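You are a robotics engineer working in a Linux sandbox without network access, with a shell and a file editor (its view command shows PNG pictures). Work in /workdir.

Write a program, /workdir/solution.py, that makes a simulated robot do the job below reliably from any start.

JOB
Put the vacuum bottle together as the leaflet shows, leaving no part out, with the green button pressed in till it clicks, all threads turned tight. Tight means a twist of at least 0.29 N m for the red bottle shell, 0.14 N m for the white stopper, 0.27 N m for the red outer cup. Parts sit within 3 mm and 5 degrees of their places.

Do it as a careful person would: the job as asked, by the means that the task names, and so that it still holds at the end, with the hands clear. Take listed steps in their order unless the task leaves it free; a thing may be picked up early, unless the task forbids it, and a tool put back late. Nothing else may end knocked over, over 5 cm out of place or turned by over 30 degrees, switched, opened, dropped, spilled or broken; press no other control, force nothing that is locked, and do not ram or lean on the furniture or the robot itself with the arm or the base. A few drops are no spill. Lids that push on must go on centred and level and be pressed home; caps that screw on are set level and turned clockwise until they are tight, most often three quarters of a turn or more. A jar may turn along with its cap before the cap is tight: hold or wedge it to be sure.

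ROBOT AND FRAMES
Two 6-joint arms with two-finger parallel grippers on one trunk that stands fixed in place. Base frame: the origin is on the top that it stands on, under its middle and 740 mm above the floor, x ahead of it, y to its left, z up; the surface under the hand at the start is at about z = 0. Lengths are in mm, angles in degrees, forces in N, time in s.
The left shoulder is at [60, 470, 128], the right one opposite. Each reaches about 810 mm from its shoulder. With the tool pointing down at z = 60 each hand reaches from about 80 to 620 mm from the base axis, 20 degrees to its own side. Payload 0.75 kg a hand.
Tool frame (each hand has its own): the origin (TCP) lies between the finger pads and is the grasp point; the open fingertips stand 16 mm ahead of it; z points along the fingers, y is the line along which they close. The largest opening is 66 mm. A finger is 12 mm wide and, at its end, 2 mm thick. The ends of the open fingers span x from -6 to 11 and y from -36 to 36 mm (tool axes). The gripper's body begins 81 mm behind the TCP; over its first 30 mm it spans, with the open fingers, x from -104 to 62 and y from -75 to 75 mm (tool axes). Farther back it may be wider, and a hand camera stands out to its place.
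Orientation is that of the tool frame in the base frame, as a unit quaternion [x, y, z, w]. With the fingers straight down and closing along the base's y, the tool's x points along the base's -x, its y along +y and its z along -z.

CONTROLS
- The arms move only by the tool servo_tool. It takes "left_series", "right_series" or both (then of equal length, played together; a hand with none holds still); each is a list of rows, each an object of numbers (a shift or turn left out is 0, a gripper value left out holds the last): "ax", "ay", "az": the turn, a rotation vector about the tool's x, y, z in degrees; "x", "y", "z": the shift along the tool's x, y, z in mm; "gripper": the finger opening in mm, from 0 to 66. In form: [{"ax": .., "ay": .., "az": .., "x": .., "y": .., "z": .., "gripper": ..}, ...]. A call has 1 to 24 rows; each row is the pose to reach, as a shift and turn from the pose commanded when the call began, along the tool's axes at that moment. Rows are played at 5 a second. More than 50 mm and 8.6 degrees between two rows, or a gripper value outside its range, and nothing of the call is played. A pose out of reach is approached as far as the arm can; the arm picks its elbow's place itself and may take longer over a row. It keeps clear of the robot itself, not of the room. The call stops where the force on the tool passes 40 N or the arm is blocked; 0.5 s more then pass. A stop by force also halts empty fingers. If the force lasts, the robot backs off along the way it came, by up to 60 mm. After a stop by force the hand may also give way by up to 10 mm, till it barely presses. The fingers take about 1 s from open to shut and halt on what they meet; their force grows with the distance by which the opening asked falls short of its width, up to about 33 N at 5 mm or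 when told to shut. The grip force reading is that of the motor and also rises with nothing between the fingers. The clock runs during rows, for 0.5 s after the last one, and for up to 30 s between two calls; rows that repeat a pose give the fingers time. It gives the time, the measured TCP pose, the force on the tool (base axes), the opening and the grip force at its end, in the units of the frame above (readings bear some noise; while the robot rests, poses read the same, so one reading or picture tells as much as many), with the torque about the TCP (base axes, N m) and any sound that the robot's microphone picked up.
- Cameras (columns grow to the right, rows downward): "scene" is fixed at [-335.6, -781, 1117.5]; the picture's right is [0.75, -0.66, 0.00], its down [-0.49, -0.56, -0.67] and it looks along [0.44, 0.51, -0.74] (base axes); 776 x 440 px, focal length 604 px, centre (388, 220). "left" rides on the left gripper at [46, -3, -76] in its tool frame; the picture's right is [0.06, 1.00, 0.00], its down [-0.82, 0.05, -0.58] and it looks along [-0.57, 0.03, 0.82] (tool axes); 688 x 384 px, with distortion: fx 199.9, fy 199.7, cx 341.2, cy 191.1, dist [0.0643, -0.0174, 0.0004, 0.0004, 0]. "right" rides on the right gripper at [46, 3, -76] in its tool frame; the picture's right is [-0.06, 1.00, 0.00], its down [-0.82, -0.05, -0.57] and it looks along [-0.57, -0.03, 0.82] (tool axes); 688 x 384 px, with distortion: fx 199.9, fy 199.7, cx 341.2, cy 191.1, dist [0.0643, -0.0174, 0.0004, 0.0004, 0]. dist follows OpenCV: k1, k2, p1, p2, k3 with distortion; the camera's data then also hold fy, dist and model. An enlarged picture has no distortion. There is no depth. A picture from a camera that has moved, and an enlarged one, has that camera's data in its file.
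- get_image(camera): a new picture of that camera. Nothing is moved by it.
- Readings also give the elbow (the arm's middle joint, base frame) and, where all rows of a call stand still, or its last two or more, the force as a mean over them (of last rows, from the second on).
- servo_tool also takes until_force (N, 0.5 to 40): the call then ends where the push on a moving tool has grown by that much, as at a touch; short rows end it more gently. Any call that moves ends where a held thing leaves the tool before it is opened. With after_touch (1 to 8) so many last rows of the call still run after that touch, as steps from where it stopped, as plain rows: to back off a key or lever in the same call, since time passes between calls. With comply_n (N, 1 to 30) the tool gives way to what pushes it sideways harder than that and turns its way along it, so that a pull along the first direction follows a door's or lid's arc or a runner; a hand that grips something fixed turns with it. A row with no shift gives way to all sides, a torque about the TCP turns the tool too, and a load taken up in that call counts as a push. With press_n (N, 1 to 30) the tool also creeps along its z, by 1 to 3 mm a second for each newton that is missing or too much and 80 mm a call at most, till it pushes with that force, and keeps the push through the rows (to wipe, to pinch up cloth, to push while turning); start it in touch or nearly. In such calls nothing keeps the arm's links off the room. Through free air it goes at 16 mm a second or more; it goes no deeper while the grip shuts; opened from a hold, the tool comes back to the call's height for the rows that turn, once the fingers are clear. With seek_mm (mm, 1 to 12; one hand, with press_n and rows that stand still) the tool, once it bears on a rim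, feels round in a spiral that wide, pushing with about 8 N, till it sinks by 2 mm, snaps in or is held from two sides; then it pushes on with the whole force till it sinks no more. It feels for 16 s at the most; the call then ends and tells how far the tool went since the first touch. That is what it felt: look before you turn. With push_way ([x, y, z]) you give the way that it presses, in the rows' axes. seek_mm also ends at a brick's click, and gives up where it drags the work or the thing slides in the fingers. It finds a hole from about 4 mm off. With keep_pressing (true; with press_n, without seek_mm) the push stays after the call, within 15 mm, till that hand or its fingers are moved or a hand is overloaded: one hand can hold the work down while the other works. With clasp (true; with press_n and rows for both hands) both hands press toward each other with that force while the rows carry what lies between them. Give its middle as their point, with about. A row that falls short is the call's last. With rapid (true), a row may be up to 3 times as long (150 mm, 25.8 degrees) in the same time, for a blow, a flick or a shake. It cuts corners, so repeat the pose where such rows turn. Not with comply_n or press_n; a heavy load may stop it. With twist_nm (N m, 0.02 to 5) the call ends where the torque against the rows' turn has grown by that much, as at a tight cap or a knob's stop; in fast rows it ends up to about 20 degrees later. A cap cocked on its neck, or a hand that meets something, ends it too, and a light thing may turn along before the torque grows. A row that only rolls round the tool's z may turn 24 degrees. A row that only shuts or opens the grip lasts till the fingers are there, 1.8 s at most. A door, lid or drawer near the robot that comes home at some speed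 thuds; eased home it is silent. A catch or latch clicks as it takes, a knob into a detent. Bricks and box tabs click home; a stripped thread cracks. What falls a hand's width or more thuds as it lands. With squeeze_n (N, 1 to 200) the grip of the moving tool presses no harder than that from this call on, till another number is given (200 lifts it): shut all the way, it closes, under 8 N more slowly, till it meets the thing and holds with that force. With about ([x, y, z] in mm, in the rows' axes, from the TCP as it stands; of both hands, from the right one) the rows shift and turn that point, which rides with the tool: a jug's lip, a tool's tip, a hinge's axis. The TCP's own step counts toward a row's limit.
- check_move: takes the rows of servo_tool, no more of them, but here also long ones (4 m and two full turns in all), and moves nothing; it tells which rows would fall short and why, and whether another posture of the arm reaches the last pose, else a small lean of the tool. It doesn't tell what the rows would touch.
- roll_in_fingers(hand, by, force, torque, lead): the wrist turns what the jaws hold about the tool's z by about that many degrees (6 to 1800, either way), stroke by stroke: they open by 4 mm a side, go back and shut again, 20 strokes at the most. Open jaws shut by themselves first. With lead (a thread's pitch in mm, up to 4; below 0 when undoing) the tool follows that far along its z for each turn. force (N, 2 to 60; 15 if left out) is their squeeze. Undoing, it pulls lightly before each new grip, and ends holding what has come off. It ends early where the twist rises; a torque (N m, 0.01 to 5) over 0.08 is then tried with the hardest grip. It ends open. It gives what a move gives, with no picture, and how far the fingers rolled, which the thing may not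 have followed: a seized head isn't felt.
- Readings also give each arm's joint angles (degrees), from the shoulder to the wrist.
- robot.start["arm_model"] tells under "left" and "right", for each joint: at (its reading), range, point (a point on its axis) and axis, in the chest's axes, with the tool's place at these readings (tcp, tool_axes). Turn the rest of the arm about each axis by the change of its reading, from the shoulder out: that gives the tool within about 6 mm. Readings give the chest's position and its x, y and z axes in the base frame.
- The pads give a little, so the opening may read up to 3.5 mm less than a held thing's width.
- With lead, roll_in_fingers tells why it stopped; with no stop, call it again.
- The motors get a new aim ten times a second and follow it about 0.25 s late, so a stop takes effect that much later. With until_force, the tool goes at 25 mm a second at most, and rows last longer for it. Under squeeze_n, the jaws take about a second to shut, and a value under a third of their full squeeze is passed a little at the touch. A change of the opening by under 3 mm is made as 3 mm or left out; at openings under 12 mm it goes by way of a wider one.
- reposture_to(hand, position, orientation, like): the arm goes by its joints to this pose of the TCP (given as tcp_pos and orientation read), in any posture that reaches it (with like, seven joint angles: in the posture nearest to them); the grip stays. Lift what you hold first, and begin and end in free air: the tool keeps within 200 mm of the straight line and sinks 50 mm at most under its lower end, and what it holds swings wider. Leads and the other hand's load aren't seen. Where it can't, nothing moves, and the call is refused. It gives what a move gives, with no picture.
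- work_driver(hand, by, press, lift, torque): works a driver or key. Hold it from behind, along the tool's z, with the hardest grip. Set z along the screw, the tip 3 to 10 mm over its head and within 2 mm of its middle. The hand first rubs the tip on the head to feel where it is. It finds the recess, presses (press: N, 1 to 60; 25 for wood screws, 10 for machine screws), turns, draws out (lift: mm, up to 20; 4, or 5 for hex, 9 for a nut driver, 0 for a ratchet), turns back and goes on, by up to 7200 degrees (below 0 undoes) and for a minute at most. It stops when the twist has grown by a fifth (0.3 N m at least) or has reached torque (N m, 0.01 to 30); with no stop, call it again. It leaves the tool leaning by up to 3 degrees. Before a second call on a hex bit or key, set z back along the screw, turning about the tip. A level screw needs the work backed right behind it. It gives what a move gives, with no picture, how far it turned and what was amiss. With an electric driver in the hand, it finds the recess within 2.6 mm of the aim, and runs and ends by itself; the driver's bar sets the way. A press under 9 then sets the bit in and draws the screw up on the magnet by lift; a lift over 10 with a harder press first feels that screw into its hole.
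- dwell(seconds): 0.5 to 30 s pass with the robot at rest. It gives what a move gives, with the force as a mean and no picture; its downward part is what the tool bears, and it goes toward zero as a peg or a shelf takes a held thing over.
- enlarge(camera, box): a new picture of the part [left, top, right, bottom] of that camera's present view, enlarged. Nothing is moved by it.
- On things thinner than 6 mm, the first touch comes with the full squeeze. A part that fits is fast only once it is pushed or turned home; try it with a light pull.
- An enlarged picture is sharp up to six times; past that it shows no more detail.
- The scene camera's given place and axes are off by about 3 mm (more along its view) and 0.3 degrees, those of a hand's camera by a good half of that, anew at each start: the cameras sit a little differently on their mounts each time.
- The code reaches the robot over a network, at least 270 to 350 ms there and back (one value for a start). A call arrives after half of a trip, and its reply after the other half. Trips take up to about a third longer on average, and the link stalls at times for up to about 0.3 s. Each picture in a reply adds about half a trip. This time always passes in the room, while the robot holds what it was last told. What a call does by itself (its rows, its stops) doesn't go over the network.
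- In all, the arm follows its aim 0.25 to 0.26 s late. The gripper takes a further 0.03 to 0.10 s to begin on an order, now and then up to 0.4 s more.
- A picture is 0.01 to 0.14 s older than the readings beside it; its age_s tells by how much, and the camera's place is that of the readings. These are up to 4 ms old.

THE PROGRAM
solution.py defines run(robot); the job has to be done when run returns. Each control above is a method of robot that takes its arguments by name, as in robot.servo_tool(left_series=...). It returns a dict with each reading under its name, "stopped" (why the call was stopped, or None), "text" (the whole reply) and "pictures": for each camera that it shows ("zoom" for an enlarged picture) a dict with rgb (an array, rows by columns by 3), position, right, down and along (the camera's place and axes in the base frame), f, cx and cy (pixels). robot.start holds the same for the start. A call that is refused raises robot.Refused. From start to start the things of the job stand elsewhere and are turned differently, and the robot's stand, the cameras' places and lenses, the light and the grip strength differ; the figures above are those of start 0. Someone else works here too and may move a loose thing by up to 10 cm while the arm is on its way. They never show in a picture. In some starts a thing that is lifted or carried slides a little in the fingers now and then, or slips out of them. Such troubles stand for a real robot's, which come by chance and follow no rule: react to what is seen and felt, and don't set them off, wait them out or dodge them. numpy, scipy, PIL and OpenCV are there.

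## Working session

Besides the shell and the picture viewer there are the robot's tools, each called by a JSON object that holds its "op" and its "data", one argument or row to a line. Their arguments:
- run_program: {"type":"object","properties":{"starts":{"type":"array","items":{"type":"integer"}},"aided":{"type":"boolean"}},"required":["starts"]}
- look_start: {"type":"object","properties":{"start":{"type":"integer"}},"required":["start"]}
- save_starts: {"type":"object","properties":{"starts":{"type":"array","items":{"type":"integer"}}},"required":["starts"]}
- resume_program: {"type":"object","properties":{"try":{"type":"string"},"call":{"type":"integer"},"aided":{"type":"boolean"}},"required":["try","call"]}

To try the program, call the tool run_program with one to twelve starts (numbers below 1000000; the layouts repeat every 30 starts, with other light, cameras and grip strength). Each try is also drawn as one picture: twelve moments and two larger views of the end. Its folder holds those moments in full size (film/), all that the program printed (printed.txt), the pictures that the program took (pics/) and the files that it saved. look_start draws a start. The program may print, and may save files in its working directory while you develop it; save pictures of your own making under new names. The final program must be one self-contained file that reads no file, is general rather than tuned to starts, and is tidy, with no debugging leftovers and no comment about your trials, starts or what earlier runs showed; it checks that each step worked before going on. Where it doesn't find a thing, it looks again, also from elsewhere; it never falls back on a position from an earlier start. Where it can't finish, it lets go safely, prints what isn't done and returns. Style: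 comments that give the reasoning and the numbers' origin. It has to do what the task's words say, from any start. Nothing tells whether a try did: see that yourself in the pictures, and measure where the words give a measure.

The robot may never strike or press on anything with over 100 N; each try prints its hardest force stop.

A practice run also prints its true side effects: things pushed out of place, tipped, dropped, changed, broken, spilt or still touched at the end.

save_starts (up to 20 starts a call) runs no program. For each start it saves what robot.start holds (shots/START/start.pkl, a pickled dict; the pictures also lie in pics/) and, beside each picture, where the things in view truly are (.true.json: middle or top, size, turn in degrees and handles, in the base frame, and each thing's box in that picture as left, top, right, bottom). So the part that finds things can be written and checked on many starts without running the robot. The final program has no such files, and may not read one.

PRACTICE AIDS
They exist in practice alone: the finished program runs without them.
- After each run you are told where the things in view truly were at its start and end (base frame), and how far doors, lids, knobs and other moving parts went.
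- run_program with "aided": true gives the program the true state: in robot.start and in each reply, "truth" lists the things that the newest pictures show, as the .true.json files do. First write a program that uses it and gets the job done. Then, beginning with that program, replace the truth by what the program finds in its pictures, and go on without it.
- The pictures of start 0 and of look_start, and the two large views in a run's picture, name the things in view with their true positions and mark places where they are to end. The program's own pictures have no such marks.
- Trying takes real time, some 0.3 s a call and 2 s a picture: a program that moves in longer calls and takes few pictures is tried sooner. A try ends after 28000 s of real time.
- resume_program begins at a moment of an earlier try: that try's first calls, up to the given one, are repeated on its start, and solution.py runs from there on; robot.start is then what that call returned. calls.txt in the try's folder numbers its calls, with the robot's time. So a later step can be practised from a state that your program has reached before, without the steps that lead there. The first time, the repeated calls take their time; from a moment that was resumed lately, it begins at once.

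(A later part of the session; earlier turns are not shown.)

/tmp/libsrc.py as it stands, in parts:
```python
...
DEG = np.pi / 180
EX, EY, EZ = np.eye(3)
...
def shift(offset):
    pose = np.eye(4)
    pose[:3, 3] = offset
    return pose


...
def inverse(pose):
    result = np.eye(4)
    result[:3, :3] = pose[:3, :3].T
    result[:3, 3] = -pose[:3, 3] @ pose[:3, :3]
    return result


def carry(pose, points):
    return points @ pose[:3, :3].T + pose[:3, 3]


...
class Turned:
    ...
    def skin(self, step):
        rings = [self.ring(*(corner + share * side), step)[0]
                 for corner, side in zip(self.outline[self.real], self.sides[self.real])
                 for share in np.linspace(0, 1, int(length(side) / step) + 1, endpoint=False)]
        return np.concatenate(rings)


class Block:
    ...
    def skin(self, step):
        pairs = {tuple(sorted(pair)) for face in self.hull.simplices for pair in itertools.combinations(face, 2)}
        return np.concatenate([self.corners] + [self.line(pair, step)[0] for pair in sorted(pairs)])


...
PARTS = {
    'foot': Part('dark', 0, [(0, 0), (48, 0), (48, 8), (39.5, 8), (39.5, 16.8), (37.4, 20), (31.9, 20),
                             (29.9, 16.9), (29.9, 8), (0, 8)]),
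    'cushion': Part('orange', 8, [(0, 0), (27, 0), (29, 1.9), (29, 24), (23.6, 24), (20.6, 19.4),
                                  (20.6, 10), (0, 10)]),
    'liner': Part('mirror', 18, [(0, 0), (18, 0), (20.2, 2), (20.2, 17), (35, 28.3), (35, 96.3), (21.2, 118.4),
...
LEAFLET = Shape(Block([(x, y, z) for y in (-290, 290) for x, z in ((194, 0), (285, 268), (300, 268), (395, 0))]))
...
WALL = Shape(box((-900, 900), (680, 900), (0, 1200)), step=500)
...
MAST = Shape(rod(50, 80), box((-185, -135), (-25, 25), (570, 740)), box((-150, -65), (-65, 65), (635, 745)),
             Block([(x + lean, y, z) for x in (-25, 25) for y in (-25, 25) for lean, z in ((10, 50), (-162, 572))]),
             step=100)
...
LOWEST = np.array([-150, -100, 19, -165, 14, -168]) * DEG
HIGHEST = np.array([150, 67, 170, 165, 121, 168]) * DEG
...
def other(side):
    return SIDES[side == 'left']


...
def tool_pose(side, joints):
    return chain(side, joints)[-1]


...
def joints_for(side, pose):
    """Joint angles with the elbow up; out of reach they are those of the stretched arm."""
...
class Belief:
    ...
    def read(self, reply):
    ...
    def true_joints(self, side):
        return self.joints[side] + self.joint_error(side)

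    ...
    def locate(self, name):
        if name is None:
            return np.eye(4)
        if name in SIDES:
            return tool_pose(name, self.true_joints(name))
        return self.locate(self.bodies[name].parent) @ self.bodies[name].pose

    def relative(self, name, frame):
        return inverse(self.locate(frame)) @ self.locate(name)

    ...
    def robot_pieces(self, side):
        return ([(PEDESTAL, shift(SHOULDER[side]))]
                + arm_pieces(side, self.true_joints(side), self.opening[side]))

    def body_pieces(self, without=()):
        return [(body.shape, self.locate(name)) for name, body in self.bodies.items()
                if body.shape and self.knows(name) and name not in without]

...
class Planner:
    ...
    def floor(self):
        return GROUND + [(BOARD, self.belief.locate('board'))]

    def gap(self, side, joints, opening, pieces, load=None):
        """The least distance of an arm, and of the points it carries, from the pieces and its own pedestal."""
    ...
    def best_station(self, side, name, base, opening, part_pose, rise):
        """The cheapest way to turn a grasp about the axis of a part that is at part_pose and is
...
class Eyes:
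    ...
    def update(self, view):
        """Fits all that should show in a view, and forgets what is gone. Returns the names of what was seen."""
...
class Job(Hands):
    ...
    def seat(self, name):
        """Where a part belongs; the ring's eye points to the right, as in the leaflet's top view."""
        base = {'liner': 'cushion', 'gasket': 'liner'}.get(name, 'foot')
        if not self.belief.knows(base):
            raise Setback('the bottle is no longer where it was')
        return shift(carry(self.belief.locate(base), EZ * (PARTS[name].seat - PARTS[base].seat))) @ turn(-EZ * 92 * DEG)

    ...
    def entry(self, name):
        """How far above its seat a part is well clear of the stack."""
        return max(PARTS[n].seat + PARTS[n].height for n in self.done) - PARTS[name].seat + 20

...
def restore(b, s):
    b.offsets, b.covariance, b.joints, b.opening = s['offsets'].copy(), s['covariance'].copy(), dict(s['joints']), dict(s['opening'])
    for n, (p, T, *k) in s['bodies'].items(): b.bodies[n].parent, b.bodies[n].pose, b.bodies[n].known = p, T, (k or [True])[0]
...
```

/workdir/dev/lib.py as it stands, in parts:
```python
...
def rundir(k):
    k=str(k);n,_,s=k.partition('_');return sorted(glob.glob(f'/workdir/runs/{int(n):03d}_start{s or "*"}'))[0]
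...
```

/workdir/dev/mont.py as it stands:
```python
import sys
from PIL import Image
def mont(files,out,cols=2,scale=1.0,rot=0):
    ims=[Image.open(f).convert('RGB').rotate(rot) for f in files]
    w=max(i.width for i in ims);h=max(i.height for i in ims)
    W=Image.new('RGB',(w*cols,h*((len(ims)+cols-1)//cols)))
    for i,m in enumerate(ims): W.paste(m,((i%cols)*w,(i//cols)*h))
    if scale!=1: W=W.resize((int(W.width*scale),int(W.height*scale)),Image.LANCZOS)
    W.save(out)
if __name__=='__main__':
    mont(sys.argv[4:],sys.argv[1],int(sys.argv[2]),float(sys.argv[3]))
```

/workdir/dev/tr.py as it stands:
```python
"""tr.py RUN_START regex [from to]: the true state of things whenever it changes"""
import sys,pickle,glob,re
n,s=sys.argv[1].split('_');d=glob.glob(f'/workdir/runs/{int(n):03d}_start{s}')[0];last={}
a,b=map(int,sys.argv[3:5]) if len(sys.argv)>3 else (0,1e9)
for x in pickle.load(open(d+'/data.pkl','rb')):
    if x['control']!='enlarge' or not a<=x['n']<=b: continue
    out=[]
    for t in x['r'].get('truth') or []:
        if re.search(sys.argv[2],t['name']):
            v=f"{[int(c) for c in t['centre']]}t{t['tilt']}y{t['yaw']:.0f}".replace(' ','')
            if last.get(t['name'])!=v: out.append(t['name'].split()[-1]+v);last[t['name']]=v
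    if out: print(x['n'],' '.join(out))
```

```bash
cd /workdir && cat dev/hooks.py dev/S dev/L dev/P dev/resume.py dev/build.py dev/ed.py; cat dev/lib.py | head -80
```

```text
# ======================= development hooks =======================
import pickle, time, json, base64, zlib
np.set_printoptions(precision=2, suppress=True, linewidth=220)
TRUE_NAMES = dict(zip(PARTS, ['bottle foot','orange cushion','bottle liner','white gasket','red bottle shell','grey bumper ring','yellow carrying ring','tea strainer','white stopper','green pouring button','cream inner cup','red outer cup']))
class Dev:
    f = None; calls = 0; data = []; truth = {}; fresh = {}; t = 0; marks = []; snap = True
def log(*a):
    if Dev.f is None: Dev.f = open('log.txt', 'w', buffering=1)
    print(f'[{Dev.calls} {Dev.t:.0f}s]', *[f'{x:.2f}' if isinstance(x, float) else np.array(x) if isinstance(x, tuple) and x and isinstance(x[0], float) else x for x in a], file=Dev.f)
def _wrap(cls, name):
    def deco(fn):
        old = getattr(cls, name)
        setattr(cls, name, lambda self, *a, **k: fn(old, self, *a, **k))
    return deco
@_wrap(Arms, 'call')
def _(old, self, control, **k):
    try: r = old(self, control, **k)
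    except Exception as e:
        Dev.calls += 1; log('REFUSED', control, e); raise
    Dev.calls += 1; Dev.t = r.get('time', Dev.t)
    if 'truth' in r and r.get('pictures'):
        Dev.fresh = {t['name']: t for t in r['truth']}; Dev.truth.update(Dev.fresh)
    Dev.data.append(dict(n=Dev.calls, control=control, args=k, aim=dict(self.aim), q=dict(self.belief.joints), err=self.belief.offsets.copy(),
                         r={a: b for a, b in r.items() if a != 'pictures'}))
    extra = [l for l in r['text'].split('\n') if not l.startswith(('left', 'right', 'chest', 'time')) and l.strip()]
    if control != 'enlarge':
        side = k.get('hand') or ('left' if 'left_series' in k else 'right')
        log('  .', control[:5], side[0], len(k.get(side + '_series', [])), 'tcp', self.belief.locate(side)[:3, 3].round(1), 'lag', (self.aim[side] - self.belief.joints[side]) / DEG,
            'F', r[side + '_force'], 'M', r[side + '_wrist_torque'], 'w', r[side + '_width'], r[side + '_finger_force'], r['stopped'] or '', ' | '.join(extra)[:400])
    return r
def true_error(belief, name):
    t = Dev.fresh.get(TRUE_NAMES.get(name))
    if not t or not belief.knows(name): return ''
    T = belief.locate(name); c = carry(T, PARTS[name].middle if name == 'ring' else PARTS[name].centre)
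    return f"err{(c - t['centre']).round(1)} tilt {angle_between(T[:3, 2], EZ) / DEG:.1f}/{t['tilt']}"
@_wrap(Belief, 'match')
def _(old, self, view, name, *a, **k):
    m = old(self, view, name, *a, **k); m.name = name; m.taken = False
    if m.quality:
        m.jump = twist_between(self.relative(name, view.camera), m.pose, self.pivot(name)); Dev.marks.append(m)
    return m
@_wrap(Belief, 'accept')
def _(old, self, view, name, m):
    m.taken = True; old(self, view, name, m)
def draw(view, marks, path):
    im = np.ascontiguousarray(cv2.resize((255 * (view.rgb / 255.) ** .75).astype(np.uint8), None, fx=1.25, fy=1.25, interpolation=cv2.INTER_CUBIC)[..., ::-1])
    for m in marks:
        for u, s in zip(view.project(m.edges.points), m.support):
            cv2.circle(im, tuple((((u + .5) * 1.25 - .5) * 16).astype(int)), 13, ((255, 255, 0) if s > .4 else (255, 90, 0)) if m.taken else (255, 0, 255), -1, cv2.LINE_AA, 4)
    cv2.putText(im, path.split('.')[0], (4, 16), 0, .55, (0, 255, 255), 1, cv2.LINE_AA)
    cv2.imwrite(path, im, [cv2.IMWRITE_JPEG_QUALITY, 88])
def state_of(b):
    return dict(offsets=b.offsets.copy(), covariance=b.covariance.copy(), joints=dict(b.joints), opening=dict(b.opening), bodies={n: (o.parent, o.pose, o.known) for n, o in b.bodies.items()})
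def restore(b, s):
    b.offsets, b.covariance, b.joints, b.opening = s['offsets'].copy(), s['covariance'].copy(), dict(s['joints']), dict(s['opening'])
    for n, (p, T, *k) in s['bodies'].items(): b.bodies[n].parent, b.bodies[n].pose, b.bodies[n].known = p, T, (k or [True])[0]
@_wrap(Eyes, 'update')
def _(old, self, view, *a, **k):
    Dev.marks = []
    if Dev.snap: pickle.dump(dict(state=state_of(self.belief), camera=view.camera, truth=Dev.fresh), open(f's{Dev.calls:03d}.pkl', 'wb'))
    out = old(self, view, *a, **k)
    log('LOOK', view.camera, f'f{view.focal:.0f}')
    for m in Dev.marks:
        log('     ', '+' if m.taken else '-', f'{m.name:10s} q{m.quality:.2f} vis{m.share:.2f} n{len(m.edges)} sur{m.surprise:.1f} jump', m.jump[:3].round(1), (m.jump[3:] / DEG).round(1), true_error(self.belief, m.name))
    for side in SIDES:
        if view.camera.startswith(side): log('      joints', self.belief.offsets[self.belief.errors[side]] / DEG)
    draw(view, Dev.marks, f'v{Dev.calls:03d}.jpg')
    return out
def true_pose(name):
    t = Dev.truth[TRUE_NAMES[name]]; P = PARTS[name]
    T = turn(EZ * t['yaw'] * DEG) @ turn(EY * (t['tilt'] * DEG if t['tilt'] in (90, 180) else 0))
    return shift(np.array(t['centre'])) @ T @ shift(-(P.middle if name == 'ring' else P.centre))
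def checkpoint(job, tag):
    a = job.arms
    pickle.dump(dict(state=state_of(job.belief), mounts=job.belief.mounts, aim=a.aim, bias=a.bias, adrift=a.adrift, calls=Dev.calls, truth=Dev.truth,
                     lenses={c: (v.focal, v.centre, v.size) for c, v in job.eyes.lenses.items()}, gains={c: v.gain for c, v in job.eyes.lenses.items()},
                     job={k: v for k, v in vars(job).items() if k not in ('belief', 'arms', 'eyes', 'planner')}), open(f'ck_{tag}.pkl', 'wb'))
    return ''
def resumed(robot):
    c = pickle.loads(zlib.decompress(base64.b64decode(RESUME)))
    robot.start['pictures'] = {k: dict(rgb=np.zeros((s[1], s[0], 3), np.uint8), f=f, cx=m[0] + .5, cy=m[1] + .5, position=[0, 0, 0], right=EX, down=EY, along=EZ) for k, (f, m, s) in c['lenses'].items()}
    for side in SIDES:
        q = c['state']['joints'][side]
        robot.start.setdefault(side + '_joint angles', list(np.insert(q / DEG * READING_SIGN[side], 2, 0))); robot.start.setdefault(side + '_tcp_pos', tool_pose(side, q)[:3, 3]); robot.start.setdefault(side + '_width', 0)
    job = Job(robot); a = job.arms
    restore(job.belief, c['state']); job.belief.mounts = c['mounts']; a.aim, a.bias, a.adrift = c['aim'], c['bias'], c['adrift']
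    for k, g in c['gains'].items(): job.eyes.lenses[k].gain = g
    vars(job).update(c['job']); Dev.calls = c['calls']; Dev.truth = c['truth']
    return job
def experiment(job):
    job.assemble(); job.leave(); print('left', list(PARTS)[len(job.done):])
_run = run
def run(robot):
    if 'truth' in robot.start: Dev.truth = {t['name']: t for t in robot.start['truth']}
    t0 = time.process_time()
    try: experiment(resumed(robot)) if 'RESUME' in globals() else _run(robot)
    except Exception:
        import traceback; log(traceback.format_exc()); print(traceback.format_exc()[-200:])
    finally:
        log('END cpu', time.process_time() - t0); pickle.dump(Dev.data, open('data.pkl', 'wb'))
#!/bin/bash
# S RUN_START [from to]: the story of a run without routine lines
W=${W:-170} /workdir/dev/L "$@" | grep -v "^\[[0-9]* [0-9]*s\] \(TURN\|SINK\|MISS\|HOLD [a-z ]* True\|PUSH\|PARKING\)" | sed 's/  */ /g'
#!/bin/bash
# L RUN [from] [to] : short log without per-call and per-fit lines;  V=1 adds calls, V=2 adds fits
d=$(ls -d /workdir/runs/$(printf %03d ${1%%_*})_start$( [[ $1 == *_* ]] && echo ${1##*_} || echo '*') | head -1)
awk -v a=${2:-0} -v b=${3:-99999} -v V=${V:-0} '{ if ($1 ~ /^\[[0-9]+$/) n=substr($1,2)+0; if(n<a||n>b) next;
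 if ($3==".") { if (V==1||V==3|| $0 ~ /stopped/) print; next } if ($3=="+"||$3=="-"||$3=="joints"||$3=="LOOK") { if (V>=2) print; next } print }' $d/log.txt | cut -c1-${W:-220}
#!/bin/bash
# P RUN part [from] [to]: log with the fits of one part only
V=${V:-2} /workdir/dev/L $1 $3 $4 | awk -v p="$2" '{ if ($3=="LOOK"||$3=="joints") next; if (($3=="+"||$3=="-") && $4 !~ p) next; print }' | sed 's/  */ /g'
"""resume.py RUN TAG: writes /tmp/late_resume.py with that checkpoint"""
import sys,glob,zlib,base64,pickle
n,_,s=sys.argv[1].partition('_');d=sorted(glob.glob(f'/workdir/runs/{int(n):03d}_start{s or "*"}'))[0]
raw=open(f'{d}/ck_{sys.argv[2]}.pkl','rb').read()
open('/tmp/late_resume.py','w').write('RESUME = %r\n'%base64.b64encode(zlib.compress(raw)).decode())
print(d,'call',pickle.loads(raw)['calls'])
"""build.py [final | extra files...]: joins src/*.py (and the dev hooks) into solution.py"""
import sys, glob
parts = [open(f).read().strip('\n') for f in sorted(glob.glob('/workdir/src/*.py'))]
if sys.argv[1:] != ['final']:
    parts += [open(f).read() for f in sys.argv[1:] if 'late' not in f] + [open('/workdir/dev/hooks.py').read()] + [open(f).read() for f in sys.argv[1:] if 'late' in f]
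if sys.argv[1:] == ['final']:
    parts = ['\n'.join(l for l in p.split('\n') if not l.lstrip().startswith('log(')) for p in parts]
text = '\n\n\n'.join(parts) + '\n'
compile(text, 'solution.py', 'exec')
open('/workdir/solution.py', 'w').write(text)
print(text.count('\n'), 'lines')
def sub(path, a, b, n=1):
    path = '/workdir/' + path
    s = open(path).read(); assert s.count(a) >= 1, (path, a)
    assert n == 0 or s.count(a) == 1, ('ambiguous', path, a)
    open(path, 'w').write(s.replace(a, b))
import sys,glob,pickle,json,os
os.environ['OPENBLAS_NUM_THREADS']='1'
from PIL import Image
src='\n\n'.join(open(f).read() for f in sorted(glob.glob('/workdir/src/*.py')))+'\n'+open('/workdir/dev/hooks.py').read()
open('/tmp/libsrc.py','w').write(src);exec(compile(src,'/tmp/libsrc.py','exec'))
Dev.f=sys.stdout;Dev.snap=False
def rundir(k):
    k=str(k);n,_,s=k.partition('_');return sorted(glob.glob(f'/workdir/runs/{int(n):03d}_start{s or "*"}'))[0]
def load_pic(d,n,kind='zoom'):
    calls=[x['n'] for x in pickle.load(open(d+'/data.pkl','rb')) if x['control']=='enlarge'];fs=sorted(glob.glob(d+'/pics/*_zoom.png'),key=lambda f:int(os.path.basename(f).split('_')[0]))
    f=fs[len(fs)-len(calls)+calls.index(n)];j=json.load(open(f[:-3]+'json'));j['rgb']=np.array(Image.open(f).convert('RGB'));return j
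_B=None
def snapshot(k,n):
    global _B
    d=rundir(k);s=pickle.load(open(f'{d}/s{n:03d}.pkl','rb'))
    b=Belief(pickle.load(open('/workdir/shots/0/start.pkl','rb')) if _B is None else _B)
    if _B is None: _B=pickle.load(open('/workdir/shots/0/start.pkl','rb'))
    restore(b,s['state']);Dev.fresh=s['truth'];Dev.truth.update(s['truth'])
    return b,View(s['camera'],load_pic(d,n))
def crop(view,pieces,size=760,dots=True,gamma=.7):
    e=Edges(view,pieces,[]);lo,hi=e.pixels.min(0)-12,e.pixels.max(0)+12;c=(lo+hi)/2;s=size/(hi-lo).max();W=int(min(size,(hi-lo)[0]*s+20))
    M=np.array([[s,0,W/2-s*c[0]],[0,s,size/2-s*c[1]]])
    im=cv2.warpAffine((255*(view.rgb/255.)**gamma).astype(np.uint8),M,(W,size),flags=cv2.INTER_CUBIC)
    if dots:
        for u in (e.pixels-c)*s+[W/2,size/2]: cv2.circle(im,tuple((u*16).astype(int)),14,(0,255,255),-1,cv2.LINE_AA,4)
    return im
def row(ims,out='/tmp/a.png'): cv2.imwrite(out,np.hstack(ims)[...,::-1])
```

```bash
cd /workdir && dev/S 030_start79 | cut -c1-220 | tail -70
```

```text
ls: cannot access '/workdir/runs/024_startstart79': No such file or directory
awk: fatal: cannot open file `/log.txt' for reading: No such file or directory
```

```bash
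cd /workdir && dev/S 30_79 | cut -c1-200 | tail -75
```

```text
[52 104s] STEP cushion 2 
[55 104s] PLAN cushion 0.32 right
[64 123s] GRIP cushion 55.40
[66 125s] HOVER cushion 0.04 0.00
[86 160s] ON SEAT? cushion 1.00 0.35 0.51
[86 160s] SEATED? cushion 1.00 0.35 0.51
[86 160s] STEP liner 1 
[89 160s] PLAN liner 0.15 right
[97 177s] GRIP liner 32.00
[99 179s] HOVER liner 0.13 0.00
[126 221s] ON SEAT? liner 0.30 0.88 0.36
[126 221s] SEATED? liner 0.30 0.88 0.36
[126 221s] STEP gasket 1 
[129 221s] PLAN gasket 0.18 right
[137 236s] GRIP gasket 3.20
[139 238s] HOVER gasket 0.18 19.10
[140 241s] . servo r 21 tcp [ 268.8 -240.4 155.8] lag [ 13.29 33.06 -57.31 0.68 22.41 -43.31] F [0.2, -0.6, 0.3] M [-0.03, 0.02, 0.01] w 0.00 11.50 stopped in row 
[140 241s] SETBACK gasket the arm was stopped on its way
[142 242s] HOLD gasket False 0.00 [ 0.57 -0.92]
[147 255s] STEP gasket 2 
[148 255s] ON STACK? gasket 0
[149 255s] FOUND gasket scene camera 0.94 49.84
[152 255s] PLAN gasket 0.18 right
[160 271s] GRIP gasket 3.20
[162 274s] HOVER gasket 0.29 17.60
[176 298s] ON SEAT? gasket 0.53 16.36 2.18
[176 298s] PRESS gasket 0.25 ('right',) (0,)
[199 337s] SEATED? gasket 0.55 0.21 0.88
[199 337s] STEP shell 1 
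[202 337s] PLAN shell 12.31 left
[206 347s] GONE after close-up shell 0.37
[206 347s] SETBACK shell it is no longer where it was
[209 360s] STEP shell 2 
[210 360s] ON STACK? shell 0
[211 360s] FOUND shell scene camera 1.01 90.52
[214 360s] PLAN shell 12.24 left
[218 373s] GONE after close-up shell 0.38
[218 373s] SETBACK shell it is no longer where it was
[221 386s] STEP shell 3 
[222 386s] ON STACK? shell 0
[223 386s] FOUND shell scene camera 1.01 90.39
[226 386s] PLAN shell 12.22 left
[230 399s] GONE after close-up shell 0.34
[230 399s] SETBACK shell it is no longer where it was
[233 412s] STEP shell 4 
[234 412s] ON STACK? shell 0
[235 412s] FOUND shell scene camera 1.01 90.60
[238 412s] PLAN shell 12.17 left
[242 425s] GONE after close-up shell 0.38
[242 425s] SETBACK shell it is no longer where it was
[245 438s] STEP shell 5 
[246 438s] ON STACK? shell 0
[247 438s] FOUND shell scene camera 1.01 89.82
[250 438s] PLAN shell 12.16 left
[254 451s] GONE after close-up shell 0.39
[254 451s] SETBACK shell it is no longer where it was
[257 464s] STEP shell 6 
[258 464s] ON STACK? shell 0
[259 464s] FOUND shell scene camera 1.01 90.60
[262 464s] PLAN shell 12.16 left
[266 477s] GONE after close-up shell 0.39
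[266 477s] SETBACK shell it is no longer where it was
[269 490s] STEP shell 7 
[270 490s] ON STACK? shell 0
[271 490s] FOUND shell scene camera 1.01 90.60
[274 490s] PLAN shell 12.16 left
[278 503s] GONE after close-up shell 0.36
[278 503s] SETBACK shell it is no longer where it was
[281 516s] STEP shell 8 
[282 516s] ON STACK? shell 0
[283 516s] FOUND shell scene camera 1.01 90.46
[286 516s] PLAN shell 12.16 left
[290 529s] GONE after close-up shell 0.41
[290 529s] SETBACK shell it is no longer where it was
[293 542s] END cpu 77.01
```

```bash
cd /workdir && V=2 dev/L 30_79 199 209 | cut -c1-200; python3 dev/mont.py /tmp/a.png 2 0.9 runs/030_start79/v202.jpg runs/030_start79/v205.jpg runs/030_start79/v206.jpg runs/030_start79/v217.jpg
```

```text
[199 337s] LOOK scene camera f2694
[199 337s]       - board      q0.52 vis0.09 n40 sur0.2 jump [-0.  -0.   0.1] [ 0.  0. -0.] 
[199 337s]       + liner      q0.62 vis0.89 n497 sur1.2 jump [ 0.4 -0.3  0.4] [ 0.4 -3.4 -5.5] err[ 4.  -1.8  1.1] tilt 0.4/0
[199 337s]       + foot       q0.78 vis0.67 n557 sur0.2 jump [ 0.  -0.   0.8] [-0.  -0.1 -0.3] 
[199 337s]       + cushion    q0.83 vis0.12 n44 sur0.3 jump [ 0. -0. -0.] [0.  0.2 0.2] err[ 3.6 -1.7  0.1] tilt 0.1/0
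[199 337s]       + inner cup  q0.67 vis0.54 n126 sur0.2 jump [-0.   0.  -0.2] [ 0.1 -0.2 -0.2] err[ 4.1 -2.   0.8] tilt 1.0/0
[199 337s]       + gasket     q0.73 vis0.64 n184 sur1.1 jump [0.1 0.4 0.3] [ 0.4 -0.1  0.4] err[ 4.1 -1.4  0.7] tilt 0.9/0
[199 337s] SEATED? gasket 0.55 0.21 0.88
[199 337s] STEP shell 1 
[200 337s] LOOK scene camera f911
[200 337s]       + board      q0.90 vis0.71 n304 sur0.1 jump [ 0.   0.  -0.1] [-0. -0.  0.] 
[200 337s]       + shell      q0.76 vis1.00 n225 sur0.1 jump [-0.   0.   0.1] [ 0.3 -0.2  0.1] err[ 3.9 -2.  -0.6] tilt 89.9/90
[200 337s]       + liner      q0.56 vis0.88 n180 sur0.1 jump [ 0.  -0.   0.1] [0.  0.3 0.5] err[ 4.  -1.8  1.1] tilt 0.3/0
[200 337s]       + bumper     q0.65 vis0.73 n147 sur0.1 jump [0.  0.  0.1] [ 0.1 -0.1 -0.1] err[ 6.  -3.3 -0.5] tilt 7.1/8
[200 337s]       + foot       q0.85 vis0.66 n187 sur0.1 jump [-0. -0.  0.] [-0. -0. -0.] 
[200 337s]       + outer cup  q0.76 vis1.00 n105 sur0.1 jump [0.  0.  0.2] [0.  0.2 0.3] err[ 5.7 -2.7 -1.5] tilt 0.1/0
[200 337s]       + ring       q0.81 vis1.00 n123 sur0.1 jump [-0. -0.  0.] [ 0. -0.  0.] err[ 3.4 -1.7  0.3] tilt 0.8/0
[200 337s]       - cushion    q0.67 vis0.12 n14 sur0.1 jump [-0. -0.  0.] [-0.   0.   0.1] err[ 3.6 -1.7  0.1] tilt 0.1/0
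[200 337s]       + inner cup  q0.70 vis0.75 n58 sur0.1 jump [-0. -0. -0.] [0.  0.  0.1] err[ 4.1 -2.   0.8] tilt 1.0/0
[200 337s]       + strainer   q0.65 vis1.00 n65 sur0.1 jump [-0. -0.  0.] [ 0.  -0.   0.1] err[ 5.  -2.7 -1.2] tilt 1.1/0
[200 337s]       + gasket     q0.60 vis0.64 n79 sur0.1 jump [ 0.  -0.  -0.1] [0.1 0.1 0.1] err[ 4.1 -1.3  0.3] tilt 0.3/0
[200 337s]       + stopper    q0.70 vis1.00 n107 sur0.2 jump [ 0.   0.  -0.2] [ 0.2 -0.1  0. ] err[ 2.7 -2.5  0.9] tilt 3.6/0
[201 337s] LOOK scene camera f783
[201 337s]       + board      q0.87 vis0.65 n278 sur0.1 jump [ 0.   0.  -0.1] [-0. -0.  0.] 
[201 337s]       + shell      q0.81 vis0.45 n87 sur0.2 jump [ 0.   0.  -0.1] [ 0.1 -0.1  0.1] err[ 3.9 -2.  -0.6] tilt 89.9/90
[201 337s]       + liner      q0.56 vis0.89 n157 sur0.1 jump [ 0.  -0.   0.1] [0.  0.3 0.5] err[ 4.  -1.8  1.1] tilt 0.3/0
[201 337s]       + bumper     q0.65 vis1.00 n171 sur0.1 jump [0.  0.  0.1] [ 0.1 -0.1 -0.2] err[ 6.1 -3.3 -0.5] tilt 7.1/8
[201 337s]       + foot       q0.85 vis0.65 n158 sur0.0 jump [-0. -0.  0.] [-0. -0.  0.] 
[201 337s]       + outer cup  q0.75 vis1.00 n90 sur0.2 jump [0.  0.  0.1] [0.  0.2 0.4] err[ 5.7 -2.7 -1.5] tilt 0.1/0
[201 337s]       + ring       q0.79 vis0.21 n22 sur0.0 jump [ 0. -0.  0.] [-0. -0. -0.] err[ 3.4 -1.7  0.3] tilt 0.8/0
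[201 337s]       + cushion    q0.53 vis0.13 n15 sur0.1 jump [-0. -0.  0.] [-0.   0.1  0.1] err[ 3.6 -1.7  0.1] tilt 0.1/0
[201 337s]       + inner cup  q0.68 vis0.75 n58 sur0.1 jump [ 0. -0. -0.] [0.  0.1 0.2] err[ 4.1 -2.   0.8] tilt 1.0/0
[201 337s]       + strainer   q0.64 vis1.00 n65 sur0.0 jump [-0. -0.  0.] [0.  0.  0.1] err[ 5.  -2.7 -1.2] tilt 1.1/0
[201 337s]       + gasket     q0.55 vis0.64 n79 sur0.1 jump [-0.  -0.  -0.1] [ 0. -0.  0.] err[ 4.1 -1.3  0.3] tilt 0.3/0
[201 337s]       + stopper    q0.68 vis1.00 n107 sur0.1 jump [ 0.  -0.  -0.2] [ 0.2 -0.   0.1] err[ 2.7 -2.6  0.9] tilt 3.6/0
[202 337s] LOOK scene camera f1075
[202 337s]       + board      q0.93 vis0.44 n186 sur0.1 jump [0. 0. 0.] [-0. -0.  0.] 
[202 337s]       + shell      q0.73 vis1.00 n266 sur0.1 jump [-0.   0.   0.1] [ 0.3 -0.2  0.1] err[ 3.9 -2.  -0.6] tilt 89.9/90
[202 337s]       + liner      q0.59 vis0.88 n215 sur0.1 jump [ 0.  -0.   0.1] [0.  0.4 0.6] err[ 4.  -1.8  1.1] tilt 0.4/0
[202 337s]       + foot       q0.84 vis0.67 n224 sur0.1 jump [-0. -0.  0.] [-0. -0.  0.] 
[202 337s]       + ring       q0.80 vis1.00 n144 sur0.1 jump [-0.  -0.   0.1] [ 0. -0.  0.] err[ 3.4 -1.7  0.3] tilt 0.8/0
[202 337s]       + cushion    q0.67 vis0.13 n19 sur0.1 jump [-0. -0.  0.] [-0.   0.   0.1] err[ 3.6 -1.7  0.1] tilt 0.1/0
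[202 337s]       + inner cup  q0.71 vis0.77 n71 sur0.1 jump [-0. -0. -0.] [0. 0. 0.] err[ 4.1 -2.   0.8] tilt 1.0/0
[202 337s]       + strainer   q0.74 vis1.00 n65 sur0.1 jump [ 0. -0.  0.] [-0.  -0.1 -0.1] err[ 5.  -2.7 -1.2] tilt 1.1/0
[202 337s]       + gasket     q0.65 vis0.64 n79 sur0.1 jump [ 0.   0.  -0.1] [0.1 0.  0.2] err[ 4.1 -1.3  0.3] tilt 0.3/0
[202 337s]       + stopper    q0.66 vis1.00 n107 sur0.1 jump [ 0.   0.  -0.2] [0.1 0.1 0.4] err[ 2.7 -2.6  1. ] tilt 3.7/0
[202 337s] PLAN shell 12.31 left
[205 347s] LOOK left camera f190
[205 347s]       + left       q0.97 vis1.00 n135 sur1.1 jump [-1.8 -0.4 -0.1] [-0.  -0.2  0.1] 
[205 347s]       + board      q0.69 vis0.35 n134 sur2.0 jump [  3.9 -14.8   6.1] [-3.1  1.3 -4.3] 
[205 347s]       - shell      q0.27 vis1.00 n325 sur1.4 jump [-0.1 -0.7 -0.4] [-0.1  0.3  0.4] err[ 5.6 -3.1 -0.6] tilt 89.9/90
[205 347s]       - ring       q0.45 vis0.30 n34 sur2.3 jump [-0.2  1.6 -2.4] [ 0.4 -0.3 -0.1] err[-4.7  4.1  0.4] tilt 0.7/0
[205 347s]       - inner cup  q0.35 vis0.40 n30 sur2.1 jump [ 4.8 -0.5  0.7] [ 0.  -0.1 -0.5] err[ 5.6 -3.   0.8] tilt 1.0/0
[205 347s]       + stopper    q0.59 vis1.00 n88 sur3.1 jump [ 5.6 -1.   1.2] [ 0.   0.7 -0.9] err[ 4.8 -2.5  0.4] tilt 3.6/0
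[205 347s]       - shell      q0.47 vis1.00 n328 sur5.5 jump [-2.9 10.3 -5. ] [ 0.2  0.2 -1. ] err[ 5.6 -3.1 -0.6] tilt 89.9/90
[205 347s]       + ring       q0.85 vis0.34 n37 sur1.6 jump [-6.5  9.1  5.2] [0.6 0.3 0.8] err[-4.7  4.1  0.4] tilt 0.7/0
[205 347s]       joints [-0.09 -2.42  1.33  0.3  -2.02  4.22 -0.   -0.07  0.02  0.01 -0.04  0.08]
[206 347s] LOOK left camera f211
[206 347s]       + left       q0.97 vis1.00 n149 sur0.3 jump [ 0.  -0.1  0.1] [ 0.  -0.1  0.1] 
[206 347s]       + board      q0.68 vis0.35 n134 sur1.0 jump [ 0.1  0.2 -0.1] [-0.3  0.   0. ] 
[206 347s]       - shell      q0.21 vis1.00 n356 sur1.0 jump [ 0.7 -0.1 -0.6] [ 0.  -0.3 -0.2] err[ 5.9 -3.3 -0.6] tilt 89.9/90
[206 347s]       + ring       q0.86 vis0.34 n41 sur0.4 jump [-0.  -0.1 -0.1] [ 0.3  0.1 -0. ] err[-4.5  4.5  0.5] tilt 1.0/0
[206 347s]       - inner cup  q0.48 vis0.41 n34 sur1.0 jump [-0.1 -0.5  0.5] [-0.1  0.  -0.1] err[ 5.8 -3.1  0.8] tilt 1.0/0
[206 347s]       + stopper    q0.61 vis1.00 n88 sur0.7 jump [ 0.3 -0.2  0.2] [-0.1  0.6 -0.3] err[ 5.2 -2.3 -0. ] tilt 3.4/0
[206 347s]       - shell      q0.36 vis1.00 n361 sur3.9 jump [ 0.2  7.9 -1.9] [ 2.9  0.2 -1. ] err[ 5.9 -3.3 -0.6] tilt 89.9/90
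[206 347s]       joints [-0.11 -2.61  1.59  0.41 -2.2   4.24 -0.   -0.07  0.03  0.01 -0.04  0.08]
[206 347s] GONE after close-up shell 0.37
[206 347s] SETBACK shell it is no longer where it was
[209 360s] STEP shell 2 
```

View /tmp/a.png

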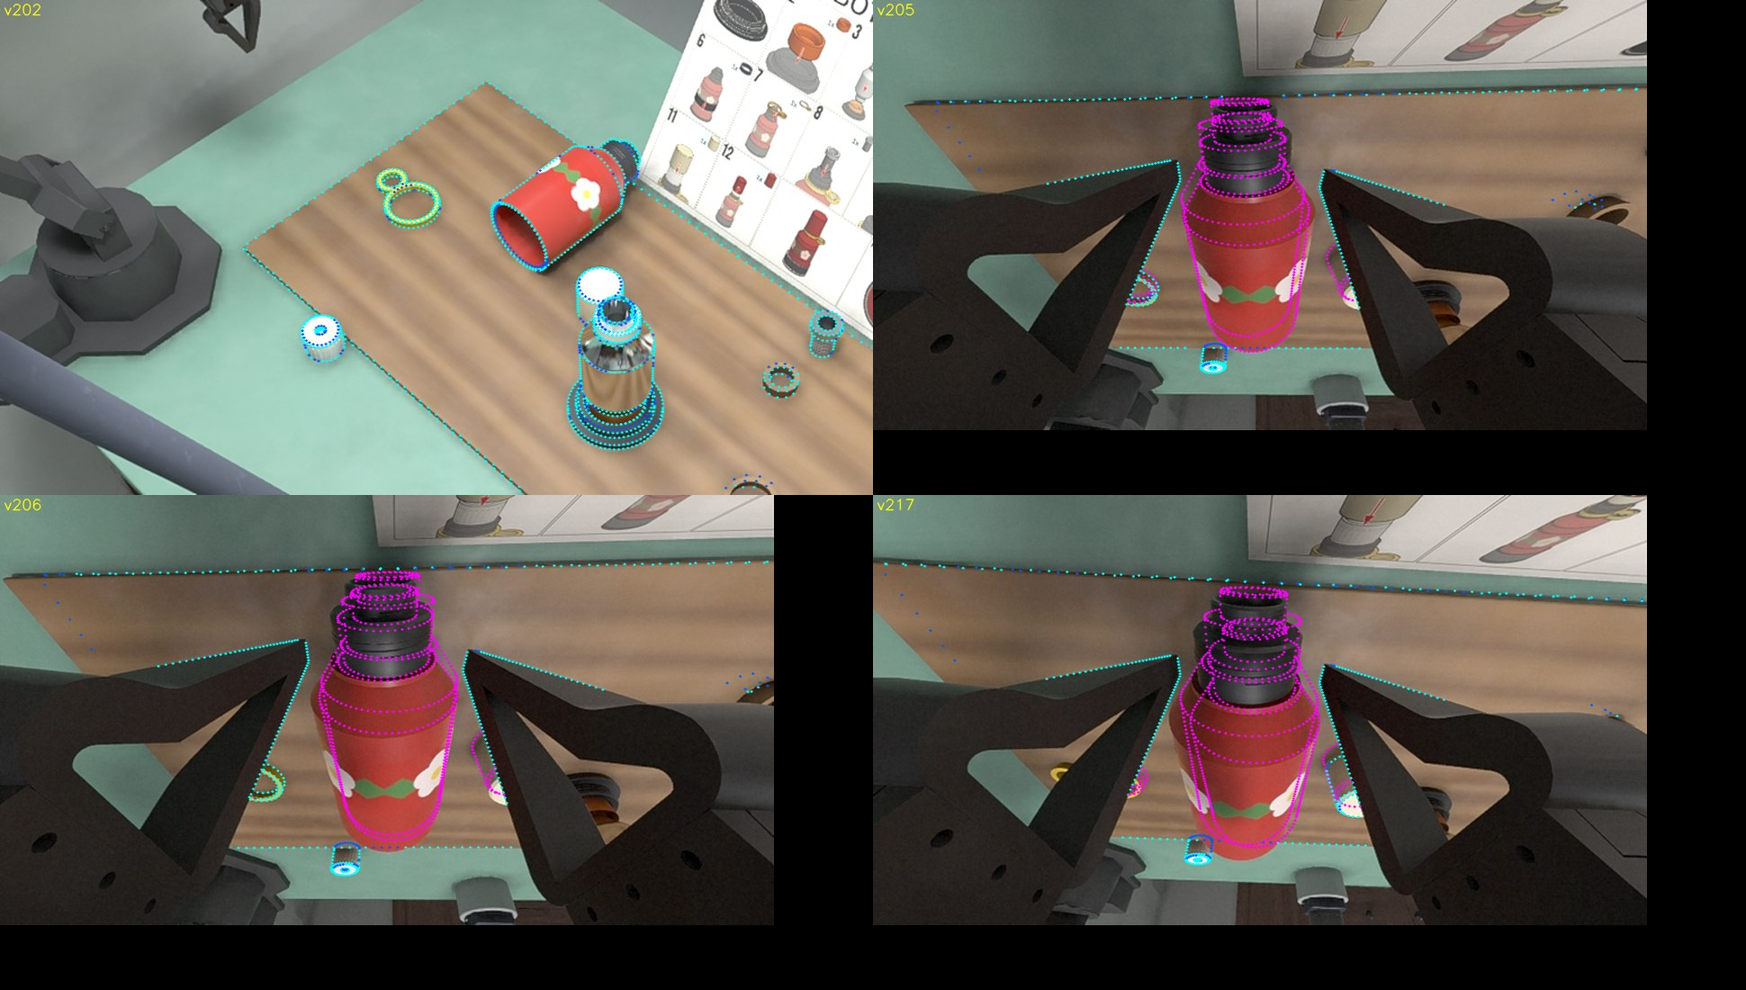

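```bash
cd /workdir && dev/S 30_70 | cut -c1-200 | tail -42; echo; dev/S 30_84 | cut -c1-200 | tail -50
```

```text
[385 669s] STEP ring 1 
[390 677s] PLAN ring 2.89 left
[404 699s] GRIP ring 31.40
[406 702s] HOVER ring 1.29 2.00
[426 735s] ON SEAT? ring 1.21 0.35 0.76
[426 735s] SEATED? ring 1.21 0.35 0.76
[426 735s] STEP strainer 1 
[429 735s] PLAN strainer 1.60 left
[444 760s] GRIP strainer 30.30
[446 763s] HOVER strainer 0.03 0.00
[477 811s] ON SEAT? strainer 1.10 0.16 0.22
[477 811s] SEATED? strainer 1.10 0.16 0.22
[477 811s] STEP stopper 1 
[480 811s] PLAN stopper 1.50 left
[482 818s] GONE button button 0.99 -0.41
[493 834s] GRIP stopper 38.50
[495 836s] HOVER stopper 0.03 6.00
[495 836s] SETBACK stopper there is no free way
[496 836s] STEP stopper 2 
[496 836s] HOVER stopper 0.03 6.00
[496 836s] SETBACK stopper there is no free way
[497 836s] STEP stopper 3 
[497 836s] HOVER stopper 0.03 6.00
[497 836s] SETBACK stopper there is no free way
[498 836s] STEP stopper 4 
[498 836s] HOVER stopper 0.03 6.00
[498 836s] SETBACK stopper there is no free way
[499 836s] STEP stopper 5 
[499 836s] HOVER stopper 0.03 6.00
[499 836s] SETBACK stopper there is no free way
[500 836s] STEP stopper 6 
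[500 836s] HOVER stopper 0.03 6.00
[500 836s] SETBACK stopper there is no free way
[501 836s] STEP stopper 7 
[501 836s] HOVER stopper 0.03 6.00
[501 836s] SETBACK stopper there is no free way
[502 836s] STEP stopper 8 
[502 836s] HOVER stopper 0.03 6.00
[502 836s] SETBACK stopper there is no free way
[503 836s] SET DOWN 1.16 [[ 0. 0. 1. ]
 [226.91 80.34 7.3 ]]
[514 867s] END cpu 80.13

[293 545s] ON STACK? gasket 0
[293 545s] LOOKOUT right 0 ['gasket']
[296 552s] ON STACK? gasket 0
[296 552s] LOOKOUT right 60 ['gasket']
[302 560s] ON STACK? gasket 0
[302 560s] LOOKOUT right 25 ['gasket']
[305 567s] ON STACK? gasket 0
[305 567s] LOOKOUT right 75 ['gasket']
[310 573s] ON STACK? gasket 0.85
[310 573s] ON SEAT? gasket 0.76 -11.14 0.25
[310 573s] ON SEAT? gasket 0.76 -11.14 0.25
[310 573s] PRESS gasket 0.59 ('right',) (-15,)
[325 601s] . servo r 3 tcp [298.9 13.2 181.7] lag [-1.36 4.32 2.84 -0.69 1.03 -0.56] F [-0.1, -0.6, 4.2] M [-0.04, 0.13, 0.01] w 35.80 0.20 stopped in row 3 (right 
[332 614s] ASIDE gasket 0.03 left
[332 614s] SETBACK gasket there is no free way
[332 614s] STEP gasket 7 
[333 614s] ON STACK? gasket 0
[336 614s] LOOKOUT right 30 ['gasket']
[340 626s] ON STACK? gasket 0
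[340 626s] LOOKOUT right 0 ['gasket']
[343 632s] ON STACK? gasket 0
[343 632s] LOOKOUT right 60 ['gasket']
[349 640s] ON STACK? gasket 0
[349 640s] LOOKOUT right 25 ['gasket']
[352 648s] ON STACK? gasket 0
[352 648s] LOOKOUT right 75 ['gasket']
[357 654s] ON STACK? gasket 0.95
[357 654s] ON SEAT? gasket 3.02 -9.20 9.93
[357 654s] ON SEAT? gasket 3.02 -9.20 9.93
[357 654s] PRESS gasket 0.59 ('right',) (-15,)
[369 682s] ASIDE gasket 0.03 left
[369 682s] SETBACK gasket there is no free way
[369 682s] STEP gasket 8 
[370 682s] ON STACK? gasket 0
[373 682s] LOOKOUT right 30 ['gasket']
[377 694s] ON STACK? gasket 0
[377 694s] LOOKOUT right 0 ['gasket']
[380 700s] ON STACK? gasket 0
[380 700s] LOOKOUT right 60 ['gasket']
[386 708s] ON STACK? gasket 0
[386 708s] LOOKOUT right 25 ['gasket']
[389 716s] ON STACK? gasket 0
[389 716s] LOOKOUT right 75 ['gasket']
[394 722s] ON STACK? gasket 0.86
[394 722s] ON SEAT? gasket 0.84 -11.20 2.67
[394 722s] ON SEAT? gasket 0.84 -11.20 2.67
[394 722s] PRESS gasket 0.59 ('right',) (-15,)
[407 751s] ASIDE gasket 0.03 left
[407 751s] SETBACK gasket there is no free way
[407 751s] END cpu 170.88
```

```bash
cd /workdir && cat > dev/rt1.py <<'EOF'
exec(open('/workdir/dev/lib.py').read())
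def ck(run,tag):
    c=pickle.load(open(rundir(run)+f'/ck_{tag}.pkl','rb'))
    b=Belief(pickle.load(open('/workdir/shots/0/start.pkl','rb')));restore(b,c['state'])
    job=Job.__new__(Job);job.belief=b;job.planner=Planner(b);vars(job).update(c['job']);return job
def who(job,side,q,opening,held=None):
    b=job.belief;P=job.planner
    load=carry(b.relative(held, side), PARTS[held].skin[::3]) if held else None
    board=b.locate('board')
    G={'leaflet':[(LEAFLET,board)],'wall':[(WALL,board)],'mast':[(MAST,np.eye(4))],'parts':b.body_pieces(['board',held]),'other':b.robot_pieces(other(side)),'floor':P.floor()}
    return {k:round(P.gap(side,q,opening,v,load)) for k,v in G.items()}
def drawn_in(joints, angle): return np.clip(joints + angle * DEG * np.array([0, -1, 0.3, 0, 0.7, 0]), LOWEST, HIGHEST)
if __name__=='__main__':
    job=ck('30_70','stopper3');b=job.belief;name='stopper';side='left'
    base=inverse(b.relative(name,side))
    cost,grasp=job.planner.best_station(side,name,base,46,shift(EZ*6)@job.seat(name),job.entry(name)-6)
    goal=joints_for(side, shift(EZ * job.entry(name)) @ job.seat(name) @ grasp)
    print(b.true_joints(side)/DEG,goal/DEG, b.true_joints('right')/DEG)
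    for q in (b.true_joints(side),goal):
        for a in (0,12,25,45): print(a,drawn_in(q,a)/DEG,tool_pose(side,drawn_in(q,a))[:3,3],who(job,side,drawn_in(q,a),38,name))
EOF
python3 dev/rt1.py; V=2 dev/L 30_70 480 483 | cut -c1-200; python3 dev/tr.py 30_70 button
```

```text
[-30.5  -16.18 144.65 -39.09  42.28  85.94] [-64.16  22.65  60.86   1.66  67.52  -3.33] [-28.71 -55.14 125.16  -0.46  89.67   1.88]
0 [-30.5  -16.18 144.65 -39.09  42.28  85.94] [240.39 265.36  72.45] {'leaflet': 70, 'wall': 70, 'mast': 70, 'parts': 70, 'other': 70, 'floor': 41}
12 [-30.5  -28.18 148.25 -39.09  50.68  85.94] [199.98 274.42 103.  ] {'leaflet': 62, 'wall': 44, 'mast': 62, 'parts': 62, 'other': 62, 'floor': 62}
25 [-30.5  -41.18 152.15 -39.09  59.78  85.94] [154.1  288.21 124.53] {'leaflet': 32, 'wall': 11, 'mast': 32, 'parts': 32, 'other': 32, 'floor': 32}
45 [-30.5  -61.18 158.15 -39.09  73.78  85.94] [ 85.58 314.52 133.81] {'leaflet': -6, 'wall': -28, 'mast': -6, 'parts': -6, 'other': -6, 'floor': -6}
0 [-64.16  22.65  60.86   1.66  67.52  -3.33] [311.2  -36.47 241.15] {'leaflet': 70, 'wall': 70, 'mast': 70, 'parts': 20, 'other': 70, 'floor': 70}
12 [-64.16  10.65  64.46   1.66  75.92  -3.33] [283.24  21.86 314.23] {'leaflet': 70, 'wall': 70, 'mast': 70, 'parts': 70, 'other': 70, 'floor': 70}
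25 [-64.16  -2.35  68.36   1.66  85.02  -3.33] [247.37  96.3  377.47] {'leaflet': 70, 'wall': 70, 'mast': 70, 'parts': 70, 'other': 70, 'floor': 70}
45 [-64.16 -22.35  74.36   1.66  99.02  -3.33] [184.62 225.76 438.05] {'leaflet': 70, 'wall': 25, 'mast': 70, 'parts': 70, 'other': 70, 'floor': 70}
[480 811s] LOOK scene camera f1913
[480 811s]       + board      q0.93 vis0.41 n175 sur0.1 jump [ 0. -0.  0.] [-0. -0.  0.] 
[480 811s]       + shell      q0.77 vis0.55 n191 sur0.2 jump [ 0.  -0.1  0. ] [-0.   0.2  0.3] err[ 4.6  1.9 -1. ] tilt 0.1/0
[480 811s]       + bumper     q0.82 vis0.49 n138 sur0.1 jump [ 0. -0. -0.] [-0.   0.2  0.2] err[ 3.7  1.  -0.2] tilt 0.1/0
[480 811s]       - foot       q0.86 vis0.09 n34 sur0.2 jump [ 0.  0. -0.] [-0.   0.1  0.2] 
[480 811s]       + ring       q0.77 vis0.76 n160 sur0.1 jump [-0.  -0.  -0.1] [ 0.1 -0.1 -0. ] err[3.8 1.1 0.4] tilt 0.7/0
[480 811s]       + inner cup  q0.76 vis0.68 n70 sur0.1 jump [ 0. -0. -0.] [0.  0.1 0.1] err[4.3 1.8 0.1] tilt 0.5/0
[480 811s]       + strainer   q0.88 vis0.73 n60 sur0.2 jump [0. 0. 0.] [ 0.  0. -0.] err[ 4.5  1.5 -0.4] tilt 0.3/0
[480 811s]       + stopper    q0.80 vis1.00 n104 sur0.1 jump [ 0. -0. -0.] [0.  0.2 0.2] err[ 3.6  1.6 -0.4] tilt 0.6/0
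[480 811s] PLAN stopper 1.50 left
[482 818s] GONE button button 0.99 -0.41
[482 818s] LOOK left camera f190
[482 818s]       + left       q0.97 vis1.00 n140 sur0.2 jump [-0.   0.  -0.1] [ 0. -0. -0.] 
[482 818s]       + board      q0.83 vis0.43 n132 sur0.6 jump [-1.3 -2.7  0.4] [ 0.2 -0.1 -0.1] 
[482 818s]       + shell      q0.74 vis0.77 n75 sur1.6 jump [-1.  -0.8  0.6] [0.1 0.2 0.1] err[ 4.7  1.5 -1. ] tilt 0.1/0
[482 818s]       + stopper    q0.83 vis1.00 n132 sur1.2 jump [-0.4  0.3  0.4] [-0.2  0.4 -0.2] err[ 3.6  1.2 -0.4] tilt 0.5/0
[482 818s]       + bumper     q0.70 vis0.61 n66 sur0.4 jump [-0.1  0.1  0. ] [ 0.   0.5 -0.2] err[ 3.8  0.6 -0.2] tilt 0.1/0
[482 818s]       + foot       q0.78 vis0.24 n33 sur0.9 jump [-0.   0.4  0.1] [-0.  -0.2  0.1] err[4.7 1.4 0.1] tilt 0.5/0
[482 818s]       + ring       q0.64 vis0.40 n29 sur0.3 jump [-0.  -0.   0.1] [-0.  0.  0.] err[3.9 0.8 0.4] tilt 0.7/0
[482 818s]       + strainer   q0.65 vis0.34 n25 sur1.1 jump [ 0.1 -0.2  0.4] [-0.1 -0.   0. ] err[ 4.6  1.2 -0.4] tilt 0.4/0
[482 818s]       - button     q0.45 vis0.95 n81 sur0.8 jump [ 0.1  1.1 -0.1] [-0.2  0.  -0.1] 
[482 818s]       - button     q0.58 vis1.00 n85 sur2.9 jump [-23.7   0.4   1.7] [ 0.3  4.5 -1.9] 
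[482 818s]       joints [ 0.72 -0.48  0.85 -1.44 -1.51 -0.75  0.24 -0.12 -0.19 -0.02  0.25  0.01]
[483 818s] LOOK left camera f190
[483 818s]       + left       q0.96 vis1.00 n140 sur0.2 jump [-0.   0.  -0.1] [ 0. -0. -0.] 
[483 818s]       + board      q0.85 vis0.42 n129 sur0.2 jump [ 0.1  0.  -0. ] [-0.  0.  0.] 
[483 818s]       + shell      q0.72 vis0.77 n75 sur0.4 jump [ 0.1 -0.1  0.1] [ 0.   0.1 -0. ] err[ 4.7  1.5 -1. ] tilt 0.1/0
[483 818s]       + stopper    q0.82 vis1.00 n132 sur0.5 jump [-0.1  0.  -0.3] [-0.2  0.2 -0.1] err[ 3.6  1.2 -0.4] tilt 0.5/0
[483 818s]       + bumper     q0.73 vis0.60 n65 sur0.2 jump [-0.  0.  0.] [0.  0.1 0. ] err[ 3.8  0.6 -0.2] tilt 0.0/0
[483 818s]       + foot       q0.75 vis0.24 n33 sur0.7 jump [-0.   0.2  0.1] [-0.  -0.2  0.1] err[4.6 1.4 0.1] tilt 0.5/0
[483 818s]       + ring       q0.65 vis0.40 n29 sur0.1 jump [-0.  0.  0.] [0. 0. 0.] err[3.9 0.8 0.4] tilt 0.7/0
[483 818s]       + strainer   q0.61 vis0.36 n27 sur0.7 jump [ 0.1 -0.1  0.2] [-0.1 -0.1  0.1] err[ 4.6  1.1 -0.5] tilt 0.4/0
[483 818s]       joints [ 0.73 -0.47  0.84 -1.43 -1.5  -0.76  0.28 -0.13 -0.2   0.01  0.3   0.03]
1 button[290,-511,9]t90y-11
```

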